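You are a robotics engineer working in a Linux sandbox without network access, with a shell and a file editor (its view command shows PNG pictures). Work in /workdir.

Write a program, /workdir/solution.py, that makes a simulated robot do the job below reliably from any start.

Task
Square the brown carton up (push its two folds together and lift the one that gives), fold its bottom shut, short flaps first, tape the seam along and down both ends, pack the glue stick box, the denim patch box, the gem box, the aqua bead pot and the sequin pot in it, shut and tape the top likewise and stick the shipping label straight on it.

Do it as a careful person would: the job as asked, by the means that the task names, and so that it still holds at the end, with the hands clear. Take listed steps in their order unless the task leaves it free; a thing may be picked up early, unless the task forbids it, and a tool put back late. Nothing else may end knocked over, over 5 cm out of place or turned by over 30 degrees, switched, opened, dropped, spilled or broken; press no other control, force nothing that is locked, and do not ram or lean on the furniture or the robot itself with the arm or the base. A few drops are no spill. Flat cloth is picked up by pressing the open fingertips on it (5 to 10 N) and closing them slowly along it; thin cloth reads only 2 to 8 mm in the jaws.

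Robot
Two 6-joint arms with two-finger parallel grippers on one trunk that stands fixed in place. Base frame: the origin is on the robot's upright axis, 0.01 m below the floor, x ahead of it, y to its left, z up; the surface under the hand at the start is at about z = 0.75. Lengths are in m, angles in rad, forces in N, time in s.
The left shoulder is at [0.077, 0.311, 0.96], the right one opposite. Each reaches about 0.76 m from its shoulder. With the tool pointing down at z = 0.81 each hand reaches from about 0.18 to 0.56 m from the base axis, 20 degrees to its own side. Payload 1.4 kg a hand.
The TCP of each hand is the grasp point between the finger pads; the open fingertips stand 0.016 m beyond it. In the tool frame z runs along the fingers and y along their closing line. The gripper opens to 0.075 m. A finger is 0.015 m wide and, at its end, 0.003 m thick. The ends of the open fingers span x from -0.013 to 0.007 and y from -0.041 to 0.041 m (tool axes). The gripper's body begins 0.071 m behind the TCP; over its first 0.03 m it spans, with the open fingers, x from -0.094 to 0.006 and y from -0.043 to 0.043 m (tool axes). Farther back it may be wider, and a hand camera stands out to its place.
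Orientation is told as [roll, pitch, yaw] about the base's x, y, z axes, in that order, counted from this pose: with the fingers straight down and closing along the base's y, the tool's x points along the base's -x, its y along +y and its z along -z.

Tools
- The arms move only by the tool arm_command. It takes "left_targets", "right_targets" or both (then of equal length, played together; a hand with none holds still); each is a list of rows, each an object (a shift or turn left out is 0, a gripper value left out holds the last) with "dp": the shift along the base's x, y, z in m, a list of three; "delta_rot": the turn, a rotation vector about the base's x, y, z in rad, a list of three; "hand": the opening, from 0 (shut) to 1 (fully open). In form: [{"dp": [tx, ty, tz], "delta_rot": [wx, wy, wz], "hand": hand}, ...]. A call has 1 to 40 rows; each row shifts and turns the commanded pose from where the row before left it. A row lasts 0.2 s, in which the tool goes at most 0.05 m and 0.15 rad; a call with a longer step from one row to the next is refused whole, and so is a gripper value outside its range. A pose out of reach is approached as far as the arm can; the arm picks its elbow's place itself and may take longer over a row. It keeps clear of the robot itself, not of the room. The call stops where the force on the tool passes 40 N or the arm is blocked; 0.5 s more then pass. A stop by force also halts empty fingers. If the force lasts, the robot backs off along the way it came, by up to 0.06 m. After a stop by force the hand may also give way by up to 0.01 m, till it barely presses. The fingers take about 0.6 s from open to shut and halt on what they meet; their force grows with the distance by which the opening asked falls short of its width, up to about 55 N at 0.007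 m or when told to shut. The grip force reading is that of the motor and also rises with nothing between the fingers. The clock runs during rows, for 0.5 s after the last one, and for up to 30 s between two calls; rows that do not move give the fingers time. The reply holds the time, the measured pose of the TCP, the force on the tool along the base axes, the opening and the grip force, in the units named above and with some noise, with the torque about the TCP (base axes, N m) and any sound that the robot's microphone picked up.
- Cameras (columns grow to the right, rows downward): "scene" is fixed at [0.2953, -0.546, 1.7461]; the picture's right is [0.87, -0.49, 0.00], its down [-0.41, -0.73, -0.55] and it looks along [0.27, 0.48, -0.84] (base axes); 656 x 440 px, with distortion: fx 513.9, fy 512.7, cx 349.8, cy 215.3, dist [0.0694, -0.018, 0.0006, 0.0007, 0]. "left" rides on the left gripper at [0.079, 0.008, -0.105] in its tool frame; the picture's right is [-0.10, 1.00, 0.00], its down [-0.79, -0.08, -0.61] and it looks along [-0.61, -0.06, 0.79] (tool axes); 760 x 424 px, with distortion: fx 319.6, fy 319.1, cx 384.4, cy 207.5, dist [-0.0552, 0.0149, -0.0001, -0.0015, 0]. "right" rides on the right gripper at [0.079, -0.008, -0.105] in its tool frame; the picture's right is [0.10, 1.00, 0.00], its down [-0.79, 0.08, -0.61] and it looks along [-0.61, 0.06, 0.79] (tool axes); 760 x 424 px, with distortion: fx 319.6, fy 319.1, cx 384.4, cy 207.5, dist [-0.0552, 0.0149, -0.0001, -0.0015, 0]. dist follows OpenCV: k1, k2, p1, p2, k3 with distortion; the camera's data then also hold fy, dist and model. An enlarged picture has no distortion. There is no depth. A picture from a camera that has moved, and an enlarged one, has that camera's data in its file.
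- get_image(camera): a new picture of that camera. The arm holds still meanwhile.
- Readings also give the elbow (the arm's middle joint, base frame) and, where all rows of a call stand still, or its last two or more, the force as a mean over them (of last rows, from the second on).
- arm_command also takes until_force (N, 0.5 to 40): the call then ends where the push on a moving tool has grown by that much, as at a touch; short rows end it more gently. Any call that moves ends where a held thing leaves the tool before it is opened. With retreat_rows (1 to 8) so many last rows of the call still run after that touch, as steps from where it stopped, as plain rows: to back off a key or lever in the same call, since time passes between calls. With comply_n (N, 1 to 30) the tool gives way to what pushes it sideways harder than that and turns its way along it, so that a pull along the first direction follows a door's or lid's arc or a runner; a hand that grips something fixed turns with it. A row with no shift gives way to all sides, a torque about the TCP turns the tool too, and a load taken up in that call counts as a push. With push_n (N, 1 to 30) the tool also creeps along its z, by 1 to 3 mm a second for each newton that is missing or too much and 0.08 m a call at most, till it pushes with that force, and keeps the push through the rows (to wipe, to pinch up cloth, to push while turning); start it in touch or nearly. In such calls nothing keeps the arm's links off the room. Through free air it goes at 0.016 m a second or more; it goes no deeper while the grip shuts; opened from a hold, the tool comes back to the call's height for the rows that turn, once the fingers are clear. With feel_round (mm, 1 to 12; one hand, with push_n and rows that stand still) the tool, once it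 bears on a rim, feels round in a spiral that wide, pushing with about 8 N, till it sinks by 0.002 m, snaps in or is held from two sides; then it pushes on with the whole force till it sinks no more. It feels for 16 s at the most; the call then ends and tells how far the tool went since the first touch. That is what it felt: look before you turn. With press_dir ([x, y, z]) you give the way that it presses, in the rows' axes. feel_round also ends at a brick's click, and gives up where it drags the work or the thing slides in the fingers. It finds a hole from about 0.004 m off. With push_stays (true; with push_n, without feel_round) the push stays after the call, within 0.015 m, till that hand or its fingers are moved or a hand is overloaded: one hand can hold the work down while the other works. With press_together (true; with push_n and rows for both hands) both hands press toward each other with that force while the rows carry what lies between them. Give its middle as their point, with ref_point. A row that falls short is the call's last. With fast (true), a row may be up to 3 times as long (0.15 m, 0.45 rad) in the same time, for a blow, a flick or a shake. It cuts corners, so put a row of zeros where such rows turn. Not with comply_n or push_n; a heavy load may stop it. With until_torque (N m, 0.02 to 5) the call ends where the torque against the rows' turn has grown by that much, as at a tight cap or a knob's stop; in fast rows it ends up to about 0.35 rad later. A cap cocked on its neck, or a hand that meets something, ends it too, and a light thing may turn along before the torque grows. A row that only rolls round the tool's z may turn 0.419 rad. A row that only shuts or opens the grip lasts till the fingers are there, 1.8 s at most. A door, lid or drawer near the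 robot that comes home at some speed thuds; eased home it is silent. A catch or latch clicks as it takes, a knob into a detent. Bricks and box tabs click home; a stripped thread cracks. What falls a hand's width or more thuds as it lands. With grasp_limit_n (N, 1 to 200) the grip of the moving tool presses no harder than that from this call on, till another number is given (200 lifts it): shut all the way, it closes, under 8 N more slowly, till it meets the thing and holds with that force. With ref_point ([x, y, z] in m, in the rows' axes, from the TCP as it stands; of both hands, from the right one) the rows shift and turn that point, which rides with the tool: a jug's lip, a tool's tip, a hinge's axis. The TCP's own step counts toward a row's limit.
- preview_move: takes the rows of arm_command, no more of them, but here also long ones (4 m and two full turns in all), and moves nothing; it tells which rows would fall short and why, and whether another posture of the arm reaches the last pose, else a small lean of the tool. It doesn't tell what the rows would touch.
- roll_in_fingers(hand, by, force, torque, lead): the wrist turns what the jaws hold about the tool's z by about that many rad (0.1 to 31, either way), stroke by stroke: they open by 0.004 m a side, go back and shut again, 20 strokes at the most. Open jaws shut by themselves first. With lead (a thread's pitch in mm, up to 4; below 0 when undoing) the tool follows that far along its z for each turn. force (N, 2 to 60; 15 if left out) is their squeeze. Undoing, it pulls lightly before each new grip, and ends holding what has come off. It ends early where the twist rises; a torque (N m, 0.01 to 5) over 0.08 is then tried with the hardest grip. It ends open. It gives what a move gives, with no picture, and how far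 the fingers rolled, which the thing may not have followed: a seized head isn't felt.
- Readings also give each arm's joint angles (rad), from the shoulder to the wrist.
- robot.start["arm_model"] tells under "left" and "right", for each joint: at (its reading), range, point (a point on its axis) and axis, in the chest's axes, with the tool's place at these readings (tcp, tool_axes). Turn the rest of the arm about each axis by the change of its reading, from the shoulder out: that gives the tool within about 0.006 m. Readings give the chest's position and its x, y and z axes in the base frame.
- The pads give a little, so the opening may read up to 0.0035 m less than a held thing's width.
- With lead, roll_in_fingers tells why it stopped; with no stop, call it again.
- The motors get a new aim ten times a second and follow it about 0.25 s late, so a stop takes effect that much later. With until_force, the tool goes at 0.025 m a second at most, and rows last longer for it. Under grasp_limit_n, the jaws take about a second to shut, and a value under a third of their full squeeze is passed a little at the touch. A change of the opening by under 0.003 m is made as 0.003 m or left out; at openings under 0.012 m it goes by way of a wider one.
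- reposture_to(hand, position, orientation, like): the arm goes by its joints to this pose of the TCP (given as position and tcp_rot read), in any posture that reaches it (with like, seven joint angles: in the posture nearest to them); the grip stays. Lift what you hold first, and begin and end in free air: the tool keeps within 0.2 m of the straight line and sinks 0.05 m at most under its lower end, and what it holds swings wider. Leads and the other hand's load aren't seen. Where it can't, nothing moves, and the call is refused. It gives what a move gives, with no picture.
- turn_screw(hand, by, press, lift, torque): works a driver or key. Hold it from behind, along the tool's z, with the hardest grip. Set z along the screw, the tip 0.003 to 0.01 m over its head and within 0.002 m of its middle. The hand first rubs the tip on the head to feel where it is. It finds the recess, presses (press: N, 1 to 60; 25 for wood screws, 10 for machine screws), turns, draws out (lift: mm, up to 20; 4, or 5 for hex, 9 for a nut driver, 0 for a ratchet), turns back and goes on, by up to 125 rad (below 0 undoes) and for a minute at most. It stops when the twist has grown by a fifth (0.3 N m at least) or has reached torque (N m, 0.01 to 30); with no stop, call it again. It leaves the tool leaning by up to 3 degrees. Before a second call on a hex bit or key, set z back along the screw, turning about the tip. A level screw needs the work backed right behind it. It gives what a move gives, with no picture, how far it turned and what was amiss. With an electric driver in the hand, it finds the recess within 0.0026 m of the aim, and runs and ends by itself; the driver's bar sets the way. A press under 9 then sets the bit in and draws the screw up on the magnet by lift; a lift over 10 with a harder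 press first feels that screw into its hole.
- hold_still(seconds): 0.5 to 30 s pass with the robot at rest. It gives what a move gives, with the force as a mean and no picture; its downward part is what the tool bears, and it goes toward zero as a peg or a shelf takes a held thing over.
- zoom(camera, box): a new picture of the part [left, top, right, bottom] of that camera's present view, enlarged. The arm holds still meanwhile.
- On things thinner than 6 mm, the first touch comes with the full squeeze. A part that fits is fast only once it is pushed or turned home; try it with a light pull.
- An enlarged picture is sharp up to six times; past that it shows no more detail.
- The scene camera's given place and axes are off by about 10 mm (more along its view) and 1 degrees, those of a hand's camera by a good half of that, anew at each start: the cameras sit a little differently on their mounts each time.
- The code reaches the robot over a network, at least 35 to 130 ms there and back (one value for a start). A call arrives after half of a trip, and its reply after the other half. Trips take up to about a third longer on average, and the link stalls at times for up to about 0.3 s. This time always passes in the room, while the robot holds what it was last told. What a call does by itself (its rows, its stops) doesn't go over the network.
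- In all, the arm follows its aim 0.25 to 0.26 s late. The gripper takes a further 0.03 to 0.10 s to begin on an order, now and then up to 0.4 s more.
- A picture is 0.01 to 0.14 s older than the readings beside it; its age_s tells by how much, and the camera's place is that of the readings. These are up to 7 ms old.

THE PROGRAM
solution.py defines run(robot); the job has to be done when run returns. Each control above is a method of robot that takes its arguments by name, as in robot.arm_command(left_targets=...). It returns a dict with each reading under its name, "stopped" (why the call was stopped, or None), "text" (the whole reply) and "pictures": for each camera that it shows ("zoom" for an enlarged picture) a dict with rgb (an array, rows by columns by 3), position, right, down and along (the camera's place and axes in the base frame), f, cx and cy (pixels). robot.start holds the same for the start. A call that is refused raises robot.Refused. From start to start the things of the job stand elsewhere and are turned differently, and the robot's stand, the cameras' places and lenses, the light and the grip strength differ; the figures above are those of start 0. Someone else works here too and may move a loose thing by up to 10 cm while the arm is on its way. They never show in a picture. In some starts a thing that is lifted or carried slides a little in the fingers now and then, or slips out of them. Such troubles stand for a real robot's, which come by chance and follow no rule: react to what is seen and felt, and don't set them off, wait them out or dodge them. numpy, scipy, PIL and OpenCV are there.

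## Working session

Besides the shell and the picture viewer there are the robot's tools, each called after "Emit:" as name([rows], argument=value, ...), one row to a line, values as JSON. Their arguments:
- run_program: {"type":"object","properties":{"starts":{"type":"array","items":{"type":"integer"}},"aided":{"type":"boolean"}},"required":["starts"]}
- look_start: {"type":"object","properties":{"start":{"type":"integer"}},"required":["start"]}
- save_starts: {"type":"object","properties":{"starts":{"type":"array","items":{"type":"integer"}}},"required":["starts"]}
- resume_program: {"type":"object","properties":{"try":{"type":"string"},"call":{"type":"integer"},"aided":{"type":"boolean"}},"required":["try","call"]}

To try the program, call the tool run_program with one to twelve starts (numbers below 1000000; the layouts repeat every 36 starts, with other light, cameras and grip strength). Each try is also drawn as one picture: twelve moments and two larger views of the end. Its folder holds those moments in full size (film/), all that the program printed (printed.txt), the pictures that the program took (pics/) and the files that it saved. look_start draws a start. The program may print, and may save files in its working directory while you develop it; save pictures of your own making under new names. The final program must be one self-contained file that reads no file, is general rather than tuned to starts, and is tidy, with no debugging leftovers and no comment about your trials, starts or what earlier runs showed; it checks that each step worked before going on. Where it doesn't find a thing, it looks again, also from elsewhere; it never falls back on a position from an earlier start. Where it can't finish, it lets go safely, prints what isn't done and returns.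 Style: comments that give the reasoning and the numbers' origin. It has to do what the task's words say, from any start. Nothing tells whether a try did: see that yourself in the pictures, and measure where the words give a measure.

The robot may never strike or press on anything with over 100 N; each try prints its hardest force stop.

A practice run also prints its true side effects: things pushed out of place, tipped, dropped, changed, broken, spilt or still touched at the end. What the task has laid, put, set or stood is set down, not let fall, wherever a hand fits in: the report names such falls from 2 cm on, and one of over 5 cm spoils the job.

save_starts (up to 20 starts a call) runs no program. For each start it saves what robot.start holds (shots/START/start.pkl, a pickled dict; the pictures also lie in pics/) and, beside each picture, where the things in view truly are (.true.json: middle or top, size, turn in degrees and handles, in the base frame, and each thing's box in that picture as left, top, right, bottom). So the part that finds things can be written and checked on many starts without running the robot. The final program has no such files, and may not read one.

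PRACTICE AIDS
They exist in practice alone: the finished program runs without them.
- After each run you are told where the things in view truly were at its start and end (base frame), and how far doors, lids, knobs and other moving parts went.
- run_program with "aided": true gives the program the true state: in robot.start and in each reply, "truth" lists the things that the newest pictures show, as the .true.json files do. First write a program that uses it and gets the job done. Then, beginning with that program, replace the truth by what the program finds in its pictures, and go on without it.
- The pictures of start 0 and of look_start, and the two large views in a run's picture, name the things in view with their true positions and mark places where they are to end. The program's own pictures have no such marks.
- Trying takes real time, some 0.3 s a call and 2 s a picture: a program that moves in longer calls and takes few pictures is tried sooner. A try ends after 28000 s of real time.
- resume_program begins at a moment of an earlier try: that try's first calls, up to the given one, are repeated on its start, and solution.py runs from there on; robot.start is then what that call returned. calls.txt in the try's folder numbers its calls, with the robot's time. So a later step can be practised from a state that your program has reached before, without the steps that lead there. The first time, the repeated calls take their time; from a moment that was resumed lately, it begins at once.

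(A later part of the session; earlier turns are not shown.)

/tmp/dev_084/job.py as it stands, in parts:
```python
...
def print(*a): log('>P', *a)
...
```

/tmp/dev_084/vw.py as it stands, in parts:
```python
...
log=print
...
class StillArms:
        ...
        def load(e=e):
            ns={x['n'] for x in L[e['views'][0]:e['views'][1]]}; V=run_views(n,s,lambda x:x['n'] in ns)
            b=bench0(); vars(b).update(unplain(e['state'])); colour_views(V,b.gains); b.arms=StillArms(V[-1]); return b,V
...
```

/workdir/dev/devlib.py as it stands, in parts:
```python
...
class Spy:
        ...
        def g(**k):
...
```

View /workdir/dev/m.png

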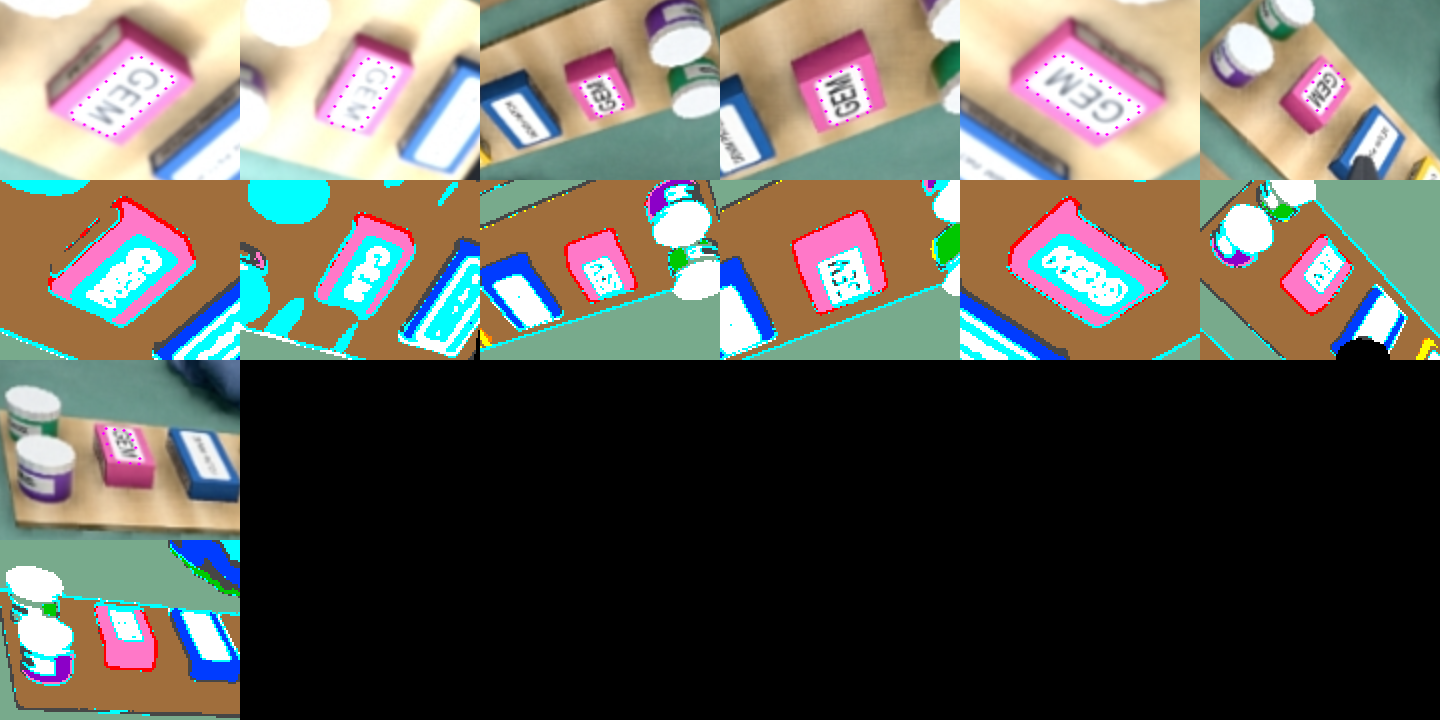

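```bash
cd /workdir && cat > dev/a.py <<'E'
exec(open('/workdir/dev/vw.py').read())
G={}
for f in glob.glob('runs/0[6-8]*/states.pkl'):
    s=f.split('start')[1].split('/')[0].split('_')[0]
    if s in G: continue
    try:
        S=pickle.load(open(f,'rb')); g=S[max(S)].get('gains')
        if g: G[s]=g
    except Exception as e: pass
c=sorted((round(float(np.log(g[k][0]/g[k][2])),3),s,k,round(float(g[k][1]),2)) for s,g in G.items() for k in g)
print(len(c),c[:8],c[-8:],np.std([x[0] for x in c]),np.mean([x[0] for x in c]))
E
python3 dev/a.py; diff /tmp/dev_reseat/k85_pack.py dev/k85_pack.py; diff /tmp/dev_reseat/k50_bench.py dev/k50_bench.py; cat dev/drop.py; grep -v "^#" runs/086_start3015*/log.txt | cut -c1-200 | head -120
```

```text
212 [(-0.244, '8', 'right', 1.01), (-0.182, '130', 'left', 0.8), (-0.172, '69', 'left', 0.77), (-0.141, '1008', 'right', 0.89), (-0.128, '1008', 'left', 0.63), (-0.128, '1015', 'left', 0.88), (-0.128, '225', 'right', 1.01), (-0.128, '23', 'left', 0.89)] [(0.144, '71', 'right', 1.05), (0.156, '3037', 'left', 0.72), (0.156, '34', 'right', 0.91), (0.165, '7', 'right', 1.05), (0.176, '1022', 'right', 0.9), (0.181, '3017', 'right', 0.95), (0.192, '231', 'left', 1.1), (0.227, '1014', 'right', 0.92)] 0.07463567900683746 -0.0022405660377358473
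36,43d35
< def way_in(floor, lean):
<     """Two poses that keep hand and camera to the carton's middle. Up there the arm reaches only with a leaning hand, the more so the farther off."""
<     root = floor.inv() @ ARM_ROOT[LEFT]
<     least, aside = np.interp(length(root[:2]), (0.46, 0.57), (0.3, 0.7)), 0.6 * unit(root)[1]
<     return [floor @ Pose(vec(-0.09 * np.sin(a), -0.07 * b, z), down(np.pi, a, b))
<             for a, b, z in ((np.maximum(lean, least + 0.3), aside, 0.215), (np.maximum(lean, least), 0.6 * aside, 0.11))]
< 
< 
48c40,45
<     strokes = stacked([pick.shifted(0.05 * EZ), pick, *way_in(floor, lean), put.shifted(0.04 * EZ), put], 1)
---
>     # On the way in, hand and camera keep to the middle; up there the arm reaches only with a leaning hand, the more so the farther off.
>     root = floor.inv() @ ARM_ROOT[LEFT]
>     least, aside = np.interp(length(root[:2]), (0.46, 0.57), (0.3, 0.7)), 0.6 * unit(root)[1]
>     entry = [floor @ Pose(vec(-0.09 * np.sin(a), -0.07 * b, z), down(np.pi, a, b))
>              for a, b, z in ((np.maximum(lean, least + 0.3), aside, 0.215), (np.maximum(lean, least), 0.6 * aside, 0.11))]
>     strokes = stacked([pick.shifted(0.05 * EZ), pick, *entry, put.shifted(0.04 * EZ), put], 1)
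88,91c85,92
< def lower_item(bench, name, way):
<     """Set the held thing down at the end of a way, and go back along that."""
<     arms = bench.arms
<     arms.move({LEFT: way[:-1]}, speed=0.06)
---
> def move_item(bench, name, what, make_plan):
>     """Take a thing and set it down as the plan says, and go back the way that the hand came. Returns the plan's details."""
>     arms, wide = bench.arms, ITEM_SIZES[name][1]
>     plan, *details = approach(bench, name, f"{what} the {name}", lambda: [make_plan(bench, name)], opening_for(name))
>     stroke = plan[LEFT]
>     bench.take(LEFT, name, stroke[1], wide - 0.001, ITEM_GRIP)
>     bench.travel({LEFT: stroke[2]})
>     arms.move({LEFT: stroke[2:-1]}, speed=0.06)
93c94
<     arms.move({LEFT: way[-1]}, speed=0.04)
---
>     arms.move({LEFT: stroke[-1]}, speed=0.04)
95c96
<     require(arms.pose(LEFT).p[2] - way[-1].p[2] < 0.045, f"the {name} did not go down")
---
>     require(arms.pose(LEFT).p[2] - stroke[-1].p[2] < 0.045, f"the {name} did not go down")
97,106c98,99
<     arms.jaws({LEFT: ITEM_SIZES[name][1] + 0.008})
<     arms.move({LEFT: way[-2::-1]}, speed=0.08)
< 
< 
< def move_item(bench, name, what, make_plan):
<     """Take a thing and set it down as the plan says. Returns the plan's details."""
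<     plan, *details = approach(bench, name, f"{what} the {name}", lambda: [make_plan(bench, name)], opening_for(name))
<     bench.take(LEFT, name, plan[LEFT][1], ITEM_SIZES[name][1] - 0.001, ITEM_GRIP)
<     bench.travel(step_of(plan, 2))
<     lower_item(bench, name, plan[LEFT][2:])
---
>     arms.jaws({LEFT: wide + 0.008})
>     arms.move({LEFT: stroke[-2:1:-1]}, speed=0.08)
144,155d136
< def look_inside(bench):
<     """Two views from straight above, the second of what the open fingers hide in the first."""
<     views = bench.look(carton_floor(bench).p, {RIGHT: EZ}, 0.36)
<     bench.arms.jaws({RIGHT: 0})
<     views += bench.views(RIGHT)
<     for view in views:
<         floor, light = silhouette(view, carton_floor(bench) @ convex(border(LONG, SHORT, 0.03))), view.rgb[..., 1]
<         # The walls' brown light turns yellow orange.
<         view.colours[floor & (view.colours == ORANGE) & (light > 1.6 * np.median(light[floor & (view.colours & CARDBOARD > 0)]))] = YELLOW
<     return views
< 
< 
158,161c139,147
<     views, cell = look_inside(bench), 0.002
<     cells = carton_floor(bench) @ vec(np.arange(-LONG / 2, LONG / 2, cell)[:, None], np.arange(-SHORT / 2, SHORT / 2, cell), 0.03)
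<     first, second = [sample(view.colours, view.project(cells), HIDDEN) for view in views]
<     seen = np.where(first == HIDDEN, second, first)
---
>     floor, cell = carton_floor(bench), 0.002
>     view, = bench.look(floor.p, {RIGHT: EZ}, 0.36)
>     bench.arms.jaws({RIGHT: 0})  # for a second picture, of what the open fingers hide
>     second, = bench.views(RIGHT)
>     pixels = view.project(floor @ vec(np.arange(-LONG / 2, LONG / 2, cell)[:, None], np.arange(-SHORT / 2, SHORT / 2, cell), 0.03))
>     first, second = [(sample(each.colours, pixels, HIDDEN), sample(each.rgb[..., 1], pixels, 0)) for each in (view, second)]
>     seen, light = np.where(first[0] == HIDDEN, second, first)
>     seen[(seen == ORANGE) & (light > 1.6 * np.median(light[seen & CARDBOARD > 0]))] = YELLOW  # the walls' brown light tints it
>     seen[ndimage.binary_opening(seen == TABLETOP, np.ones((7, 7)))] = GREEN  # the aqua pot's glossy base is as pale as the table
177d162
<     bench.fallen_in.update(set(inside) - bench.packed)
190,239d174
< def locate_inside(bench, item):
<     """The name for how an item lies in the carton, and its place. Its size in the picture tells whether it rests on others."""
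<     views, floor, fits = look_inside(bench), carton_floor(bench), {}
<     # From above the two pots look alike.
<     others = sum((SHAPES[pot].at(floor @ planar(*SLOTS[pot], 0, 0)) for pot in bench.packed - {item} if "pot" in pot), Boxes())
<     for how in WAYS_TO_LIE:
<         parts, inside, outside, pattern = LOOKS[item + how]
<         place = search(views, pattern, floor, LONG, np.arange(0, 180, 10) * DEG, others)
<         fits[item + how] = fit_place(views, parts, place, inside, outside, others, 0.015)
<     name, (place, quality) = max(fits.items(), key=lambda fit: fit[1][1])
<     require(quality > GOOD_FIT, f"the {item} fell into the carton, and how it lies can't be made out")
<     return name, place.shifted(max(floor.p[2] - place.p[2], 0) * EZ)
< 
< 
< def draw_from_walls(bench, name):
<     """Set the shut fingertips on a thing in the carton and draw it to where the open jaws fit round it."""
<     arms, floor = bench.arms, carton_floor(bench)
<     top = floor.inv() @ bench.places[name] @ (ITEM_SIZES[name][2] * EZ)
<     goal = np.clip(top, (-0.06, -0.02, 0), (0.05, 0.02, 1))
<     lean, aside = grid(np.arange(-20, 41, 10) * DEG, np.arange(-30, 31, 10) * DEG)
<     dragging = [floor @ Pose(tip, down(np.pi, lean, aside)) @ Pose(-TIP) for tip in (top + 0.03 * EZ, top, goal, goal + 0.03 * EZ)]
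<     options = {LEFT: (stacked(way_in(floor, lean) + dragging, 1), lean**2 + aside**2)}
<     stroke = bench.choose(f"reach the {name}", options, {LEFT: 0}, touched=(CARTON, name), alone=True)[LEFT]
<     bench.travel({RIGHT: REST[RIGHT], LEFT: stroke[0]}, {LEFT: 0})
<     arms.move({LEFT: stroke[1:3]}, speed=0.06)
<     arms.settle(LEFT)
<     arms.move({LEFT: stroke[3]}, speed=0.04, push={LEFT: -3 * EZ})
<     arms.move({LEFT: stroke[4]}, speed=0.03)
<     arms.move({LEFT: stroke[[5, 1, 0]]}, speed=0.06, push={LEFT: ZERO})
< 
< 
< def reseat(bench, item):
<     """Take up an item that has fallen into the carton, and set it down in its place."""
<     for tries_left in (2, 1, 0):
<         name, place = locate_inside(bench, item)
<         seen = bench.supposing(places={**bench.places, name: place})
<         score, (plan,) = plan_packing(seen, name)
<         if score < 4 and abs((carton_floor(bench).inv() @ place.p)[1]) < 0.042:
<             break
<         require(tries_left, f"the {item} fell into the carton where the jaws don't fit round it")
<         draw_from_walls(seen, name)
<         find_carton(bench)
<     bench.travel({RIGHT: REST[RIGHT], **step_of(plan, 2)}, {LEFT: opening_for(name)})
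<     bench.arms.move(step_of(plan, [3, 0]), speed=0.06)
<     seen.take(LEFT, name, plan[LEFT][1], ITEM_SIZES[name][1] - 0.001, ITEM_GRIP)
<     lower_item(bench, name, plan[LEFT][3:])
<     bench.arms.move(step_of(plan, 2), speed=0.08)
<     find_carton(bench)
< 
< 
246,247d180
<     while bench.fallen_in:
<         reseat(bench, bench.fallen_in.pop())
25,26c25
<         self.gun_home = None
<         self.packed, self.fallen_in = set(), set()  # the items in the carton, and those of them that still have to be set down properly
---
>         self.gun_home, self.packed = None, set()
28a28
>         self.slipped = set()  # what has slipped from a hand and not been picked up since
148c148,150
<             raise Failed(f"the {self.forget_hold(side)} is no longer in the {side} hand")
---
>             name = self.forget_hold(side)
>             self.slipped.add(ITEM_OF.get(name, name))
>             raise Failed(f"the {name} is no longer in the {side} hand")
152a155
>         self.slipped.discard(ITEM_OF.get(name, name))

# ---- practice fixture: let each item go once over the carton, to exercise the recovery ----
_lower, _inside, DROPPED, RNG = lower_item, locate_inside, set(), np.random.default_rng()
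def lower_item(b, name, way):
    if len(way) == 4 and ITEM_OF[name] not in DROPPED:
        DROPPED.add(ITEM_OF[name])
        for _ in range(30):
            to = way[0].shifted(carton_floor(b).R @ vec(RNG.uniform(-0.01, 0.12), RNG.uniform(-0.03, 0.03), 0.005))
            if margin(LEFT, to) > 0.03 and abs((carton_floor(b).inv() @ to.p)[1]) < 0.05: b.arms.move({LEFT: to}, speed=0.08); break
        b.arms.jaws({LEFT: FULL_OPENING}); b.forget_hold(LEFT)
        raise Failed("let go " + name)
    _lower(b, name, way)
    if len(way) == 3: log('> RESEATED', name)
def locate_inside(b, item):
    n0, st, err = len(VIEWLOG), b.robot.state_fn(), None
    try: name, place = _inside(b, item)
    except Failed as e: err = e
    EVENTS.append(dict(kind='inside', name=item, n=b.robot.n, views=(n0, len(VIEWLOG)), step=b.step, state=st))
    F, t = carton_floor(b), b.robot.truth[item]
    s = f"true {mm(F.inv() @ (t['centre'] + b.off))} yaw {wrap(t['yaw'] * DEG - F.yaw, np.pi) / DEG:.0f} tilt {t['tilt']}"
    if err: log(f'> #{b.robot.n} INSIDE', item, s, 'FAILED'); raise err
    log(f'> #{b.robot.n} INSIDE', name, s, 'seen', mm(F.inv() @ place @ (ITEM_SIZES[name][2] / 2 * EZ)), f"{wrap(place.yaw - F.yaw, np.pi) / DEG:.0f}", 'score', round(float(plan_packing(b.supposing(places={**b.places, name: place}), name)[0]), 1))
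    return name, place
_pack = pack
def pack(b):
    if not hasattr(b, 'fallen_in'): b.fallen_in, b.packed = set(), set()
    _pack(b)
JOB[7] = ("packing", pack); TRIES = 14
> STEP 7 #419 t=914
- carry the carton 1.2
-     left margin 0.3 z[ 0.98 -0.09 -0.18] cam[ 0.07  0.99 -0.1 ] -> z[ 0.45 -0.23 -0.87] cam[-0.77  0.39 -0.5 ]
> #435 C (0.384,-0.056,65) up1 c89 90,90,90,92 0,-0,1,1 | moved d[4 4 1] r2 c-0 f2@3 | seen d[ 1 -1 -1] r0 c0 f-2@3  
- bend a flap 0.6
-     left margin 0.27 z[-0.18 -0.29 -0.94] cam[ 0.38  0.86 -0.34] -> z[ 0.23 -0.48 -0.84] cam[ 0.53  0.79 -0.31]
-     right margin 0.26 z[ 0.37  0.78 -0.5 ] cam[-0.19 -0.46 -0.87] -> z[ 0.16  0.88 -0.45] cam[-0.55 -0.3  -0.78]
> #457 C (0.385,-0.057,64) up1 c89 90,90,90,92 0,-23,1,-25 | moved d[0 0 1] r0 c-0 f3@5 | seen d[ 2 -1 -1] r0 c2 f-2@3  
- pack the sequin pot 0.2
-     left margin 0.52 z[ 0.2  -0.16 -0.97] cam[-0.75  0.61 -0.26] -> z[ 0.25 -0.07 -0.96] cam[-0.86  0.44 -0.26]
> #462 locate sequin pot True [-2  6 -1] 0
> #462 has_moved sequin pot
- pack the sequin pot 0.2
-     left margin 0.52 z[ 0.25 -0.07 -0.97] cam[-0.93  0.27 -0.26] -> z[ 0.25 -0.07 -0.96] cam[-0.86  0.44 -0.26]
- #466 locate sequin pot True [-3  3 -1] 0
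>P While packing: let go sequin pot.
> #490 C (0.385,-0.057,64) up1 c89 90,90,90,92 0,-23,1,-25 | moved d[-2  0  1] r0 c-2 f2@3 | seen d[ 2 -1 -1] r0 c0 f3@5  
> #503 INSIDE sequin pot (on its side) true [-91  39  24] yaw -82 tilt 88 seen [-89  36  36] -83 score 30.6
- reach the sequin pot (on its side) 0.9
-     left margin 0.52 z[ 0.5  -0.42 -0.75] cam[-0.75  0.22 -0.62] -> z[ 0.38 -0.35 -0.85] cam[-0.82  0.3  -0.49]
> #518 C (0.385,-0.057,64) up1 c89 90,90,90,92 0,-23,1,-25 | moved d[-2  1  1] r0 c-0 f-3@5 | seen d[ 1 -1 -1] r0 c0 f2@5  
> #524 INSIDE sequin pot (upside down) true [-92  25  24] yaw -70 tilt 88 seen [-95  26  24] -70 score 9.0
> reach the sequin pot (upside down) 4.6
-     left margin 0.35 z[ 0.5  -0.42 -0.76] cam[-0.75  0.22 -0.62] -> z[ 0.45 -0.22 -0.87] cam[-0.78  0.38 -0.5 ]
> #541 C (0.385,-0.057,64) up1 c89 90,90,90,92 0,-23,1,-25 | moved d[-1  1  1] r0 c-0 f-2@5 | seen d[ 1 -1 -1] r0 c0 f2@5  
> #547 INSIDE sequin pot true [-85   4  24] yaw -59 tilt 88 seen [-91   0  19] -60 score 7.8
>P While packing: the sequin pot fell into the carton where the jaws don't fit round it.
> #561 C (0.385,-0.057,64) up1 c89 90,90,90,92 0,-23,1,-25 | moved d[-1  1  1] r0 c-0 f-2@5 | seen d[ 1 -1 -1] r0 c-0 f2@5  
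- pack the gem box 0.8
-     left margin 0.65 z[ 0.02 -0.57 -0.82] cam[-0.03  0.82 -0.57] -> z[ 0.47 -0.35 -0.81] cam[-0.77  0.29 -0.57]
- #566 locate gem box True [ 0  4 -1] 0
>P While packing: let go gem box.
> #588 C (0.385,-0.057,64) up1 c89 90,90,90,90 0,-23,1,-25 | moved d[-1  1  1] r0 c0 f-2@5 | seen d[ 2 -1 -1] r0 c0 f2@5  
> #601 INSIDE gem box (upside down) true [17 36 12] yaw 2 tilt 4 seen [19 33 21] 1 score 5.7
- reach the gem box (upside down) 0.0
-     left margin 0.26 z[ 0.5  -0.42 -0.75] cam[-0.75  0.22 -0.62] -> z[-0.08 -0.16 -0.98] cam[-0.9   0.44  0.  ]
> #619 C (0.385,-0.057,64) up1 c89 90,90,90,90 0,-23,1,-25 | moved d[-2  1  1] r0 c-0 f-2@5 | seen d[ 2 -2 -1] r0 c1 f3@5  
> #625 INSIDE gem box (upside down) true [18 32 12] yaw 1 tilt 4 seen [20 32 18] 1 score 5.8
- reach the gem box (upside down) 0.0
-     left margin 0.28 z[ 0.51 -0.42 -0.75] cam[-0.75  0.22 -0.63] -> z[-0.08 -0.16 -0.98] cam[-0.9   0.44  0.  ]
> #641 C (0.385,-0.057,64) up1 c89 90,90,90,90 0,-23,1,-25 | moved d[-2  2  1] r0 c-1 f-3@5 | seen d[ 2 -2 -1] r0 c0 f3@5  
> #647 INSIDE gem box (upside down) true [16 22 11] yaw 1 tilt 4 seen [17 23 19] 0 score 6.0
>P While packing: the gem box fell into the carton where the jaws don't fit round it.
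> #661 C (0.385,-0.057,64) up1 c89 90,90,90,90 0,-23,1,-25 | moved d[-2  2  1] r0 c-0 f-3@5 | seen d[ 1 -1 -1] r0 c-0 f2@5  
- pack the denim patch box 0.9
-     left margin 0.18 z[ 0.   -0.09 -1.  ] cam[ 0.03 -1.    0.09] -> z[-0.06  0.09 -0.99] cam[-0.9   0.43  0.09]
- #665 locate denim patch box True [ 0  0 -1] -1
>P While packing: let go denim patch box.
> #687 C (0.385,-0.057,64) up1 c89 90,90,90,90 0,-23,1,-25 | moved d[-1  2  1] r0 c0 f-2@5 | seen d[ 1 -2 -1] r0 c-0 f2@5  
> #700 INSIDE denim patch box true [ 40 -23  24] yaw 3 tilt 35 FAILED
>P While packing: the denim patch box fell into the carton, and how it lies can't be made out.
> #715 C (0.385,-0.057,64) up1 c89 90,90,90,90 0,-23,1,-25 | moved d[-1  2  1] r0 c0 f-2@5 | seen d[ 0 -1 -1] r0 c-0 f2@5  
- pack the glue stick box 1.2
-     left margin 0.24 z[ 0.   -0.09 -1.  ] cam[ 0.02 -1.    0.09] -> z[-0.18 -0.16 -0.97] cam[-0.88  0.46  0.08]
- #720 locate glue stick box True [ 0  1 -1] 0
>P While packing: let go glue stick box.
> #740 C (0.384,-0.058,64) up1 c89 90,90,90,90 0,-23,1,-25 | moved d[0 1 1] r1 c0 f-1@5 | seen d[ 2 -2 -1] r0 c0 f3@5  
> #753 INSIDE glue stick box true [-4 69 21] yaw -2 tilt 90 seen [ 53 -43  12] 16 score 9.4
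> reach the glue stick box 6.3
-     left margin 0.03 z[ 0.51 -0.42 -0.75] cam[-0.75  0.22 -0.63] -> z[-0.16  0.08 -0.98] cam[-0.89  0.43  0.17]
> #768 C (0.383,-0.062,66) up1 c89 90,90,90,90 -0,-23,1,-25 | moved d[-4 -2  1] r2 c-0 f-3@5 | seen d[ 2 -2 -1] r0 c1 f2@5  
> #774 INSIDE glue stick box true [-4 69 21] yaw -1 tilt 90 seen [ 42 -35  14] 17 score 7.9
> reach the glue stick box 5.5
-     left margin 0.38 z[ 0.52 -0.42 -0.74] cam[-0.76  0.17 -0.63] -> z[ 0.  0. -1.] cam[-0.92  0.4   0.  ]
> #789 C (0.383,-0.062,66) up1 c89 90,90,90,90 -0,-23,1,-25 | moved d[-2  2  1] r0 c-1 f-2@5 | seen d[ 1 -1 -1] r0 c0 f2@5  
> #795 INSIDE glue stick box true [-6 70 21] yaw -1 tilt 90 seen [ 40 -28  17] 17 score 7.7
>P While packing: the glue stick box fell into the carton where the jaws don't fit round it.
> #809 C (0.383,-0.062,66) up1 c89 90,90,90,90 -0,-23,1,-25 | moved d[-1  1  1] r0 c-0 f-2@5 | seen d[ 1 -2 -1] r0 c1 f2@5  
- pack the aqua bead pot 1.4
-     left margin 0.79 z[ 0.64  0.02 -0.77] cam[-0.77 -0.02 -0.64] -> z[ 0.6  -0.22 -0.76] cam[-0.69  0.34 -0.64]
> #814 locate aqua bead pot False [ 1  0 -1] 0
- #818 locate aqua bead pot True [ 1  3 -1] 0
> #818 has_moved aqua bead pot
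- pack the aqua bead pot 1.4
-     left margin 0.79 z[ 0.56 -0.32 -0.77] cam[-0.66  0.38 -0.64] -> z[ 0.6  -0.22 -0.76] cam[-0.69  0.34 -0.64]
> #823 locate aqua bead pot True [-5  4 -1] 0
> #823 has_moved aqua bead pot
- pack the aqua bead pot 1.4
-     left margin 0.77 z[ 0.04 -0.64 -0.77] cam[-0.05  0.76 -0.64] -> z[ 0.6  -0.22 -0.76] cam[-0.69  0.34 -0.64]
>P While packing: let go aqua bead pot.
> #848 C (0.383,-0.062,66) up1 c89 90,90,90,90 -0,-23,1,-25 | moved d[-1  2  1] r0 c-0 f-2@5 | seen d[ 1 -2 -1] r0 c1 f2@5  
> #888 locate aqua bead pot False [0 0 0] 0 [ 0.433 -0.127  0.754] 180
> #926 locate aqua bead pot False [0 0 0] 0 [ 0.433 -0.127  0.754] 180
>P While packing: not all things are in the carton.
> #939 C (0.383,-0.062,66) up1 c89 90,90,90,90 -0,-23,1,-25 | moved d[-1  2  1] r0 c-1 f-2@5 | seen d[ 0 -1 -1] r0 c0 f2@5  
> #977 locate aqua bead pot False [0 0 0] 0 [ 0.433 -0.127  0.754] 180
> #1017 locate aqua bead pot False [0 0 0] 0 [ 0.433 -0.127  0.754] 180
>P While packing: not all things are in the carton.
> #1030 C (0.383,-0.062,66) up1 c89 90,90,90,90 -0,-23,1,-25 | moved d[0 1 1] r0 c-0 f-2@5 | seen d[ 1 -1 -1] r0 c0 f2@5  
> #1069 locate aqua bead pot False [0 0 0] 0 [ 0.433 -0.127  0.754] 180
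> #1108 locate aqua bead pot False [0 0 0] 0 [ 0.433 -0.127  0.754] 180
>P While packing: not all things are in the carton.
> #1121 C (0.383,-0.062,66) up1 c89 90,90,90,90 -0,-23,1,-25 | moved d[-1  1  1] r0 c-0 f-2@5 | seen d[ 1 -2 -1] r0 c1 f2@5  
> #1159 locate aqua bead pot False [0 0 0] 0 [ 0.433 -0.127  0.754] 180
> #1197 locate aqua bead pot False [0 0 0] 0 [ 0.433 -0.127  0.754] 180
>P While packing: not all things are in the carton.
> #1210 C (0.383,-0.062,66) up1 c89 90,90,90,90 -0,-23,1,-25 | moved d[-1  2  1] r0 c-1 f-2@5 | seen d[ 1 -1 -1] r0 c0 f2@5  
> #1249 locate aqua bead pot False [0 0 0] 0 [ 0.433 -0.127  0.754] 180
> #1290 locate aqua bead pot False [0 0 0] 0 [ 0.433 -0.127  0.754] 180
>P While packing: not all things are in the carton.
> GAVE UP 7
real time 1297
```

```bash
cd /workdir && cat dev/k40_things.py; cat dev/k30_plan.py
```

```text
# ----------------------------------------------------------------------------
# The things of the job (sizes in m, as measured in the pictures)
# ----------------------------------------------------------------------------
CARD = 0.0037  # thickness of the board
LONG, SHORT = 0.24, 0.17  # inner lengths of the walls
FLAP = 0.085
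HINGE = vec(0.0505, 0.0468, 0.0505, 0.0468)  # from the walls' middle; the short flaps fold in under the long
FRONT_WALL, RIGHT_WALL, BACK_WALL, LEFT_WALL = range(4)
LONG_WALLS, SHORT_WALLS = (FRONT_WALL, BACK_WALL), (RIGHT_WALL, LEFT_WALL)
BOTTOM, TOP = 0, 1


class Carton:
    """Four walls that shear as a parallelogram, with a flap at each end of each.

    The frame sits in the middle of the front wall's inner face, which is the wall that the flat carton
    lies on: x points to the top end, y to the left wall and z into the carton. `corner` is the angle
    between front and left wall. `flaps[end][wall]` is 0 in line with the wall and pi/2 when shut.
    """

    def __init__(self, pose, corner=2 * DEG, flaps=np.zeros((2, 4))):
        self.pose, self.corner, self.flaps = pose, corner, np.array(flaps, float)

    def changed(self, pose=None, corner=None, flaps=()):
        other = Carton(self.pose if pose is None else pose, self.corner if corner is None else corner, self.flaps)
        for which, angle in dict(flaps).items():
            other.flaps[which] = angle
        return other

    def sheared(self, corner):
        """With another corner angle: about its middle if it stands, else on the wall that it lies on."""
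        other, lowest = self.changed(corner=corner), self.walls().p[:, 2].argmin()
        if self.up is None:
            return other.changed(self.walls()[lowest] @ other.walls()[lowest].inv() @ self.pose)
        return other.changed(self.pose.shifted(self.middle.p - other.middle.p))

    def put(self, middle, height):
        """With its middle over and turned like `middle`, and its lowest point at that height. Lying, it presses the flaps under it flat."""
        other = self.changed(middle @ self.middle.inv() @ self.pose)
        stiff = other.boxes()[:4 if abs(middle.R[2, 0]) < 0.05 else None]
        return other.changed(other.pose.shifted((height - stiff.corners()[..., 2].min()) * EZ))

    def left_to_right(self, walls):
        return dict(zip(SIDES, sorted(walls, key=lambda wall: -self.walls().p[wall, 1])))

    def walls(self):
        """Frames like the carton's own, in the middle of each wall's inner face."""
        side = SHORT * vec(0, -np.cos(self.corner), np.sin(self.corner))
        middles = [ZERO, (side - LONG * EY) / 2, side, (side + LONG * EY) / 2]
        return self.pose @ Pose(middles, rot(-EX, vec(0, self.corner, np.pi, np.pi + self.corner)))

    def flap_frames(self):
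        """Frames [end][wall] in the middle of each crease: x along the flap, z out of its inner face."""
        end = vec(-1, 1)[:, None]
        turn = rot(EZ, vec(np.pi, 0)[:, None]) @ rot(-EY, self.flaps)
        return self.walls() @ Pose(vec(end * HINGE, 0, -CARD / 2), turn)

    def boxes(self):
        """The four walls, the four bottom flaps and the four top flaps."""
        widths = vec(LONG, SHORT, LONG, SHORT) / 2
        walls = Boxes(self.walls() @ Pose(-CARD / 2 * EZ), vec(HINGE, widths, CARD / 2))
        flaps = Boxes(self.flap_frames() @ Pose(FLAP / 2 * EX), np.tile(vec(FLAP / 2, widths - 0.003, CARD / 2), (2, 1)))
        return walls + flaps

    @property
    def middle(self):
        """The carton's axes, at its centre."""
        return Pose(self.walls().p.mean(0), self.pose.R)

    @property
    def is_flat(self):
        return self.corner < 10 * DEG

    @property
    def is_open(self):
        """Whether it stands with its upper long flaps up, so that one can see into it."""
        return self.up is not None and self.flaps[self.up, LONG_WALLS].max() < 25 * DEG

    @property
    def up(self):
        """The end that points up; None if the carton lies on a wall."""
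        return None if abs(self.pose.R[2, 0]) < 0.7 else int(self.pose.R[2, 0] > 0)

    @property
    def lid(self):
        """The middle of the standing carton's upper face: x along the seam to the left, z up."""
        along = self.pose.R[:, 1] * np.sign(self.pose.R[1, 1] - 0.7 * self.pose.R[0, 1])
        return Pose(self.middle.p + (HINGE[0] + CARD / 2) * EZ, axes(EZ, along))


# The tape gun's frame lies on the table under the roll's hub, x along the handle toward the roller.
GUN_HANDLE = Boxes.spanning((-0.188, -0.06, -0.038, -0.016, 0.015, 0.044))
GUN_SHAPE = GUN_HANDLE + Boxes.spanning((-0.054, 0.054, -0.04, 0.04, 0, 0.058), (-0.04, 0.04, -0.054, 0.054, 0, 0.058),
                                        (0.04, 0.119, -0.07, -0.01, 0, 0.058))
ROLLER, ROLLER_RADIUS = vec(0.106, -0.057, 0.029), 0.0125
GUN_WEIGHT, GUN_CENTRE = 3.7, vec(-0.01, -0.012, 0.025)
LABEL_LONG, LABEL_WIDE = 0.114, 0.076
LABEL_CORNERS = vec(*grid((-LABEL_LONG / 2, LABEL_LONG / 2), (-LABEL_WIDE / 2, LABEL_WIDE / 2)), 0)
LABEL_ON_FEEDER = Pose((-0.027, 0, 0.075))  # its near end stands out by 0.024
FEEDER_SHAPE = Boxes.spanning((-0.06, 0.06, -0.059, 0.059, 0, 0.076), (-0.085, -0.06, -0.04, 0.04, 0.072, 0.076))
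BOARD_HEIGHT = 0.008
BOARD_SHAPE = Boxes.spanning((-0.15, 0.15, -0.095, 0.095, 0, BOARD_HEIGHT))
CARTON, GUN, FEEDER, BOARD = "carton", "tape gun", "label feeder", "board"
ITEMS = {"aqua bead pot": (0.048, 0.048, 0.038), "sequin pot": (0.048, 0.048, 0.038), "gem box": (0.07, 0.046, 0.026),
         "denim patch box": (0.1, 0.052, 0.022), "glue stick box": (0.11, 0.042, 0.024)}
# An item that has slipped from the hand may lie in another way, which is then part of its name.
WAYS_TO_LIE = _, UPSIDE_DOWN, ON_ITS_SIDE = "", " (upside down)", " (on its side)"
ITEM_OF = {item + how: item for item in ITEMS for how in WAYS_TO_LIE}
ITEM_SIZES = {item + how: (x, z, y) if how == ON_ITS_SIDE else (x, y, z) for item, (x, y, z) in ITEMS.items() for how in WAYS_TO_LIE}
SHAPES = {GUN: GUN_SHAPE, FEEDER: FEEDER_SHAPE, BOARD: BOARD_SHAPE,
          **{name: Boxes.spanning((-x / 2, x / 2, -y / 2, y / 2, 0, z)) for name, (x, y, z) in ITEM_SIZES.items()}}


# ----------------------------------------------------------------------------
# Keeping clear: the arms as balls, everything else as boxes
# ----------------------------------------------------------------------------
TIP = vec(0.001, 0, 0.016)  # middle of the shut fingertips, tool axes
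# x, y, z and radius in mm, measured in pictures of one hand taken by the other.
FINGER_BALLS = np.array([[1, 1, 12, 4], [0, 2, 0, 6], [-11, 1, -2, 5], [-1, 3, -16, 7], [-24, 2, -16, 6],
                         [-4, 7, -33, 11], [-22, 5, -32, 9], [-41, 4, -34, 9], [-62, 6, -46, 9],
                         [-8, 12, -56, 16], [-44, 12, -56, 16], [-80, 12, -57, 16]]) / 1000
HAND_BALLS = np.array([[-18, 26, -76, 18], [-18, -26, -76, 18], [-70, 26, -76, 18], [-70, -26, -76, 18],
                       [-44, 0, -100, 32], [-44, 0, -132, 32], [-44, 0, -166, 36],
                       [83, 0, -123, 29], [45, 0, -120, 12], [12, 0, -115, 12]]) / 1000
LINK_BALLS = [np.array([[0, 0, 140, 50], [0, 0, 205, 50], [0, 0, 264, 62]]) / 1000,
              np.array([[-45, 0, 60, 42], [-32, 0, 115, 40], [-19, 0, 170, 40], [-9, 0, 212, 42]]) / 1000,
              np.array([[0, 0, 0, 48], [-35, 0, 38, 32], [-62, 0, 74, 44]]) / 1000]
ELBOW_ROOM = np.array([[-58, 0, 33, 64]]) / 1000  # on top of the forearm, where preview_move wants more room than that
AT_TIP = 6  # so many of the first balls make up the fingertips


class Boxes:
    """Oriented boxes: a stack of poses with their half sizes."""

    def __init__(self, pose=Pose(np.zeros((0, 3))), half=np.zeros((0, 3))):
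        self.pose = Pose(np.reshape(pose.p, (-1, 3)), np.reshape(pose.R, (-1, 3, 3)))
        self.half = np.reshape(half, (-1, 3))

    @classmethod
    def spanning(cls, *ranges):
        """From (x0, x1, y0, y1, z0, z1) for each box."""
        ranges = np.reshape(ranges, (-1, 3, 2))
        return cls(Pose(ranges.mean(-1)), np.ptp(ranges, axis=-1) / 2)

    def __add__(self, other):
        pose = Pose(np.vstack([self.pose.p, other.pose.p]), np.vstack([self.pose.R, other.pose.R]))
        return Boxes(pose, np.vstack([self.half, other.half]))

    def __getitem__(self, index):
        return Boxes(self.pose[index], self.half[index])

    def at(self, pose):
        return Boxes(pose @ self.pose, self.half)

    def distance(self, points):
        flat = np.reshape(points, (-1, 3)).T
        nearest = np.full(flat.shape[1], 1.0)
        for centre, turn, half in zip(self.pose.p, self.pose.R, self.half):
            out = np.abs(turn.T @ flat - (centre @ turn)[:, None]) - half[:, None]
            nearest = np.minimum(nearest, np.sqrt((np.maximum(out, 0) ** 2).sum(0)) + np.minimum(out.max(0), 0))
        return nearest.reshape(np.shape(points)[:-1])

    def hide(self, eye, points):
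        """Which points lie behind one of the boxes, taken as thin sheets."""
        near, far = self.pose.inv() @ eye, self.pose.inv() @ points[..., None, :]
        share = near[:, 2:] / (near[:, 2:] - far[..., 2:])
        return ((np.abs(share - 0.5) < 0.5) & (np.abs(near + share * (far - near)) < self.half)).all(-1).any(-1)

    def corners(self):
        return self.pose[:, None] @ (self.half[:, None] * vec(*grid(*[(-1, 1)] * 3)))

    def balls(self, size=0.02):
        """Balls that fill the boxes, for things that a hand carries."""
        found = []
        for pose, half in zip(self.pose, self.half):
            radius = np.clip(half.min(), 0.005, size)
            inner = np.maximum(half - radius, 0)
            points = vec(*grid(*[np.linspace(-h, h, int(np.ceil(h / size - 0.2)) + 1) for h in inner]))
            found.append(np.c_[pose @ (points - points.mean(0)), np.full(len(points), radius)])
        return np.vstack(found)


HOPELESS = 40.0  # score of a stroke that is out of reach or would collide
NO_BALLS = np.zeros((0, 4))
# The stand, the trunk and the two arms' bases, as preview_move outlines them.
ROBOT_BODY = Boxes.spanning((-0.2, 0.16, -0.42, 0.42, 0.3, 0.85), (-0.2, 0, -0.2, 0.2, 0.85, 1.7),
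                            (0.01, 0.11, 0.25, 0.35, 0.85, 1.0), (0.01, 0.11, -0.35, -0.25, 0.85, 1.0))


def arm_balls(side, q, opening, load=NO_BALLS, on_forearm=NO_BALLS):
    """Centres (..., n, 3) and radii of the balls of an arm: fingertips first, then hand, links and load."""
    frames = link_frames(side, q[..., None, :])
    fingers = np.repeat(FINGER_BALLS + (0, opening / 2, 0, 0), 2, 0)
    fingers[1::2, 1] *= -1
    parts = [(frames[3], np.vstack([fingers, HAND_BALLS])), *zip(frames[2::-1], LINK_BALLS[::-1]),
             (frames[1], on_forearm), (frames[3], load)]
    return (np.concatenate([frame @ balls[:, :3] for frame, balls in parts], -2),
            np.concatenate([balls[:, 3] for _, balls in parts]))


class Arm:
    """An arm with its jaws at an `opening`, carrying the balls `load` and exerting `efforts`. `berth` is added room to the robot itself."""

    def __init__(self, side, opening, load, efforts, berth):
        self.side, self.opening, self.load, self.berth = side, opening, load, berth
        self.efforts = [(force, point) for force, point in efforts if force.any()]

    def true_balls(self, q):
        return arm_balls(self.side, q, self.opening, self.load)

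    def sent_balls(self, q):
        """Where its command lies. The robot keeps clear of itself by that, and cuts short the rows that don't."""
        bend = bearing(self.side, q, self.efforts) / JOINT_STIFFNESS if self.efforts else 0
        centres, radii = arm_balls(self.side, q + bend - JOINT_ZERO[self.side], self.opening, on_forearm=ELBOW_ROOM)
        return centres - ROOT_SHIFT[self.side], radii + self.berth

    def at(self, pose):
        q = arm_posture(self.side, pose)[0]
        return self.true_balls(q), self.sent_balls(q)


def gaps_between(balls, fixed_balls):
    (centres, radii), (others, sizes) = balls, fixed_balls
    squared = dot(centres, centres)[..., None] + dot(others, others) - 2 * centres @ others.T
    return np.sqrt(np.abs(squared)) - radii[:, None] - sizes


class Space:
    """What an `arm` has to keep clear of.

    `avoid` is never to be touched. `work` may be touched by the fingertips and the load, and come the
    closer to the hand the nearer it is to the tips. `other` holds the other arm's balls, if it is near.
    """

    def __init__(self, arm, avoid, work=Boxes(), other=None):
        self.side, self.arm, self.avoid, self.work, self.other = arm.side, arm, avoid, work, other

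    def spare(self, q, firmness=1):
        """By how much (m) each posture is clearer than it needs to be. Overlaps with `avoid` count `firmness` times."""
        (centres, radii), sent = self.arm.true_balls(q), self.arm.sent_balls(q)
        own = slice(AT_TIP, len(radii) - len(self.arm.load))
        from_tip = length(centres[..., own, :] - centres[..., :2, :].mean(-2, keepdims=True)) - self.arm.opening / 2
        gaps = (self.avoid + ROBOT_BODY).distance(centres) - radii
        spares = [np.minimum(gaps, firmness * gaps) - 0.012,
                  self.work.distance(centres[..., own, :]) - radii[own] - np.clip(0.15 * (from_tip - 0.06), -0.005, 0.012),
                  3 * (ROBOT_BODY.distance(sent[0]) - sent[1] - 0.013)]
        if self.other:
            # The robot wants some 0.015 round the links, 0.03 to a finger, and each command leads by 0.006 for friction.
            thinner, thicker = np.sort(np.broadcast_arrays(sent[1][:, None], sent[1]), 0) - self.arm.berth
            wanted = 0.005 + (thicker > HAND_BALLS[:, 3].max()) * np.maximum(0.043 - thinner, 0.025)
            spares += [gaps_between((centres, radii), self.other[0]).min(-1) - 0.016,
                       2 * (gaps_between(sent, self.other[1]) - wanted).min(-1)]
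        return np.min([spare.min(-1) for spare in spares], 0)

    def route(self, start, goal):
        """A clear way between two poses as a list of poses."""
        rng = np.random.default_rng(0)
        ends = np.clip(arm_posture(self.side, stacked([start, goal]))[0], JOINT_LOW, JOINT_HIGH)
        firmness = 6  # a finger that goes right through a flap overlaps it by a few millimetres only
        at_ends = np.minimum(self.spare(ends, firmness) - 0.002, 0.006)
        shares = np.linspace(0, 1, 37)[1:, None]
        shares -= 0.09 * np.sin(2 * np.pi * shares)  # closer together near the ends, where there is least room
        # Each way runs through two postures. The first ones tried are straight on, raised, and drawn in toward the shoulder.
        both = stacked([start, goal])
        up, back = (values[:, None, None] for values in grid((0.03, 0.07, 0.12, 0.2), (0, 0.2, 0.4)))
        tries = np.concatenate([[np.linspace(*ends, 4)[1:3]], arm_posture(self.side, both.shifted(up * EZ + back * (ARM_ROOT[self.side] - both.p) * (1, 1, 0)))[0]])
        for attempt in range(20):
            tries = np.clip(tries, np.minimum(JOINT_LOW + (0.1, 0.1, 0.5, 0.1, 0.1, 0.1), ends.min(0)),
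                            np.maximum(JOINT_HIGH - 0.1, ends.max(0)))
            legs = np.diff(np.insert(tries, (0, 2), ends, axis=1), axis=1)
            spans = length(legs * (2, 2, 1.5, 1, 1, 0.4))[:, None] + 1e-9
            q = ends[0] + np.clip((shares * spans.sum(-1, keepdims=True) - spans.cumsum(-1)) / spans + 1, 0, 1) @ legs
            poses = tool_pose(self.side, q)
            away = length(poses.p[..., None, :] - both.p)
            need = np.minimum((at_ends * np.exp(-(away / 0.05) ** 2 * (at_ends < 0)) + 0.15 * away).min(-1), 0.012)
            short = np.maximum(need - self.spare(q, firmness), 0)
            # The rows give poses, not joints, so the way must not need a second posture for any of them.
            short += 0.05 * (np.abs(arm_posture(self.side, poses)[0] - q).max(-1) > 0.01)
            best = (300 * (short.max(1) + 3 * short.mean(1)) + spans.sum((1, 2))).argsort()[:4]
            if short[best[0]].max() < 0.002 and attempt != 1:
                break
            spread = rng.choice([0.05, 0.15, 0.4], (56, 1, 1))
            noise = rng.normal(size=(56, 2, 6)) * 0.7 + rng.normal(size=(56, 1, 6)) * 0.7
            tries = np.concatenate([tries[best], tries[np.repeat(best, (26, 10, 10, 10))] + spread * noise])
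        if short[best[0]].max() > 0.014:
            raise Failed(f"the {self.side} hand has no clear way to {np.round(goal.p, 3)}")
        return list(poses[best[0]][:-1]) + [goal]


def best_stroke(spaces, strokes, cost):
    """Index and score of the best among strokes, a (candidates, steps) stack of TCP poses, with a space per step.

    To its `cost` is added: 0 if it is well within reach and clear, about 1 where it only just is, more beyond.
    """
    bound = np.broadcast_to(cost, len(strokes)).astype(float)
    room = np.full(len(strokes), np.inf)
    for step in range(len(spaces)):
        alive = np.flatnonzero((room > 0) & (bound < HOPELESS))
        room[alive] = np.minimum(room[alive], margin(spaces[0].side, strokes[alive, step]))
    bound += np.where(room > 0, excess(room, 0.25, -0.16) + excess(room, 0.04, -0.025), HOPELESS)
    order, best = np.argsort(bound), (0, HOPELESS)
    steps = list(range(len(spaces)))
    for first in range(0, len(order), 150):
        batch = order[first:first + 150]
        if bound[batch[0]] >= best[1]:
            break
        score = bound[batch]
        for step in list(steps):
            space = spaces[step]
            spare = space.spare(arm_posture(space.side, strokes[batch, step])[0])
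            score = np.maximum(score, bound[batch] + excess(spare, 0.008, -0.012))
            keep = score < best[1]
            batch, score = batch[keep], score[keep]
            if keep.mean() < 0.5:  # the step that rules out most is tried first from now on
                steps.insert(0, steps.pop(steps.index(step)))
            if not len(batch):
                break
        else:
            best = batch[score.argmin()], score.min()
    return best


def tilt(R):
    return np.arccos(np.clip(-R[..., 2, 2], -1, 1))


def overhang(R, toward, up=EZ):
    """By what angle the shut fingers lean out over their tip in a direction. One of their edges slopes by 42 degrees."""
    edges = apply(R[..., None, :, :], [[0, 0.13, -1], [0, -0.13, -1], [-0.9, 0.13, -1], [-0.9, -0.13, -1]])
    return np.arctan2(dot(edges, toward), dot(edges, up)).max(-1)


# The ways to hold the hand among which a step chooses.
ATTITUDES = down(*grid(np.arange(-165, 181, 15) * DEG, np.arange(-40, 101, 10) * DEG, np.arange(-70, 71, 10) * DEG))
```

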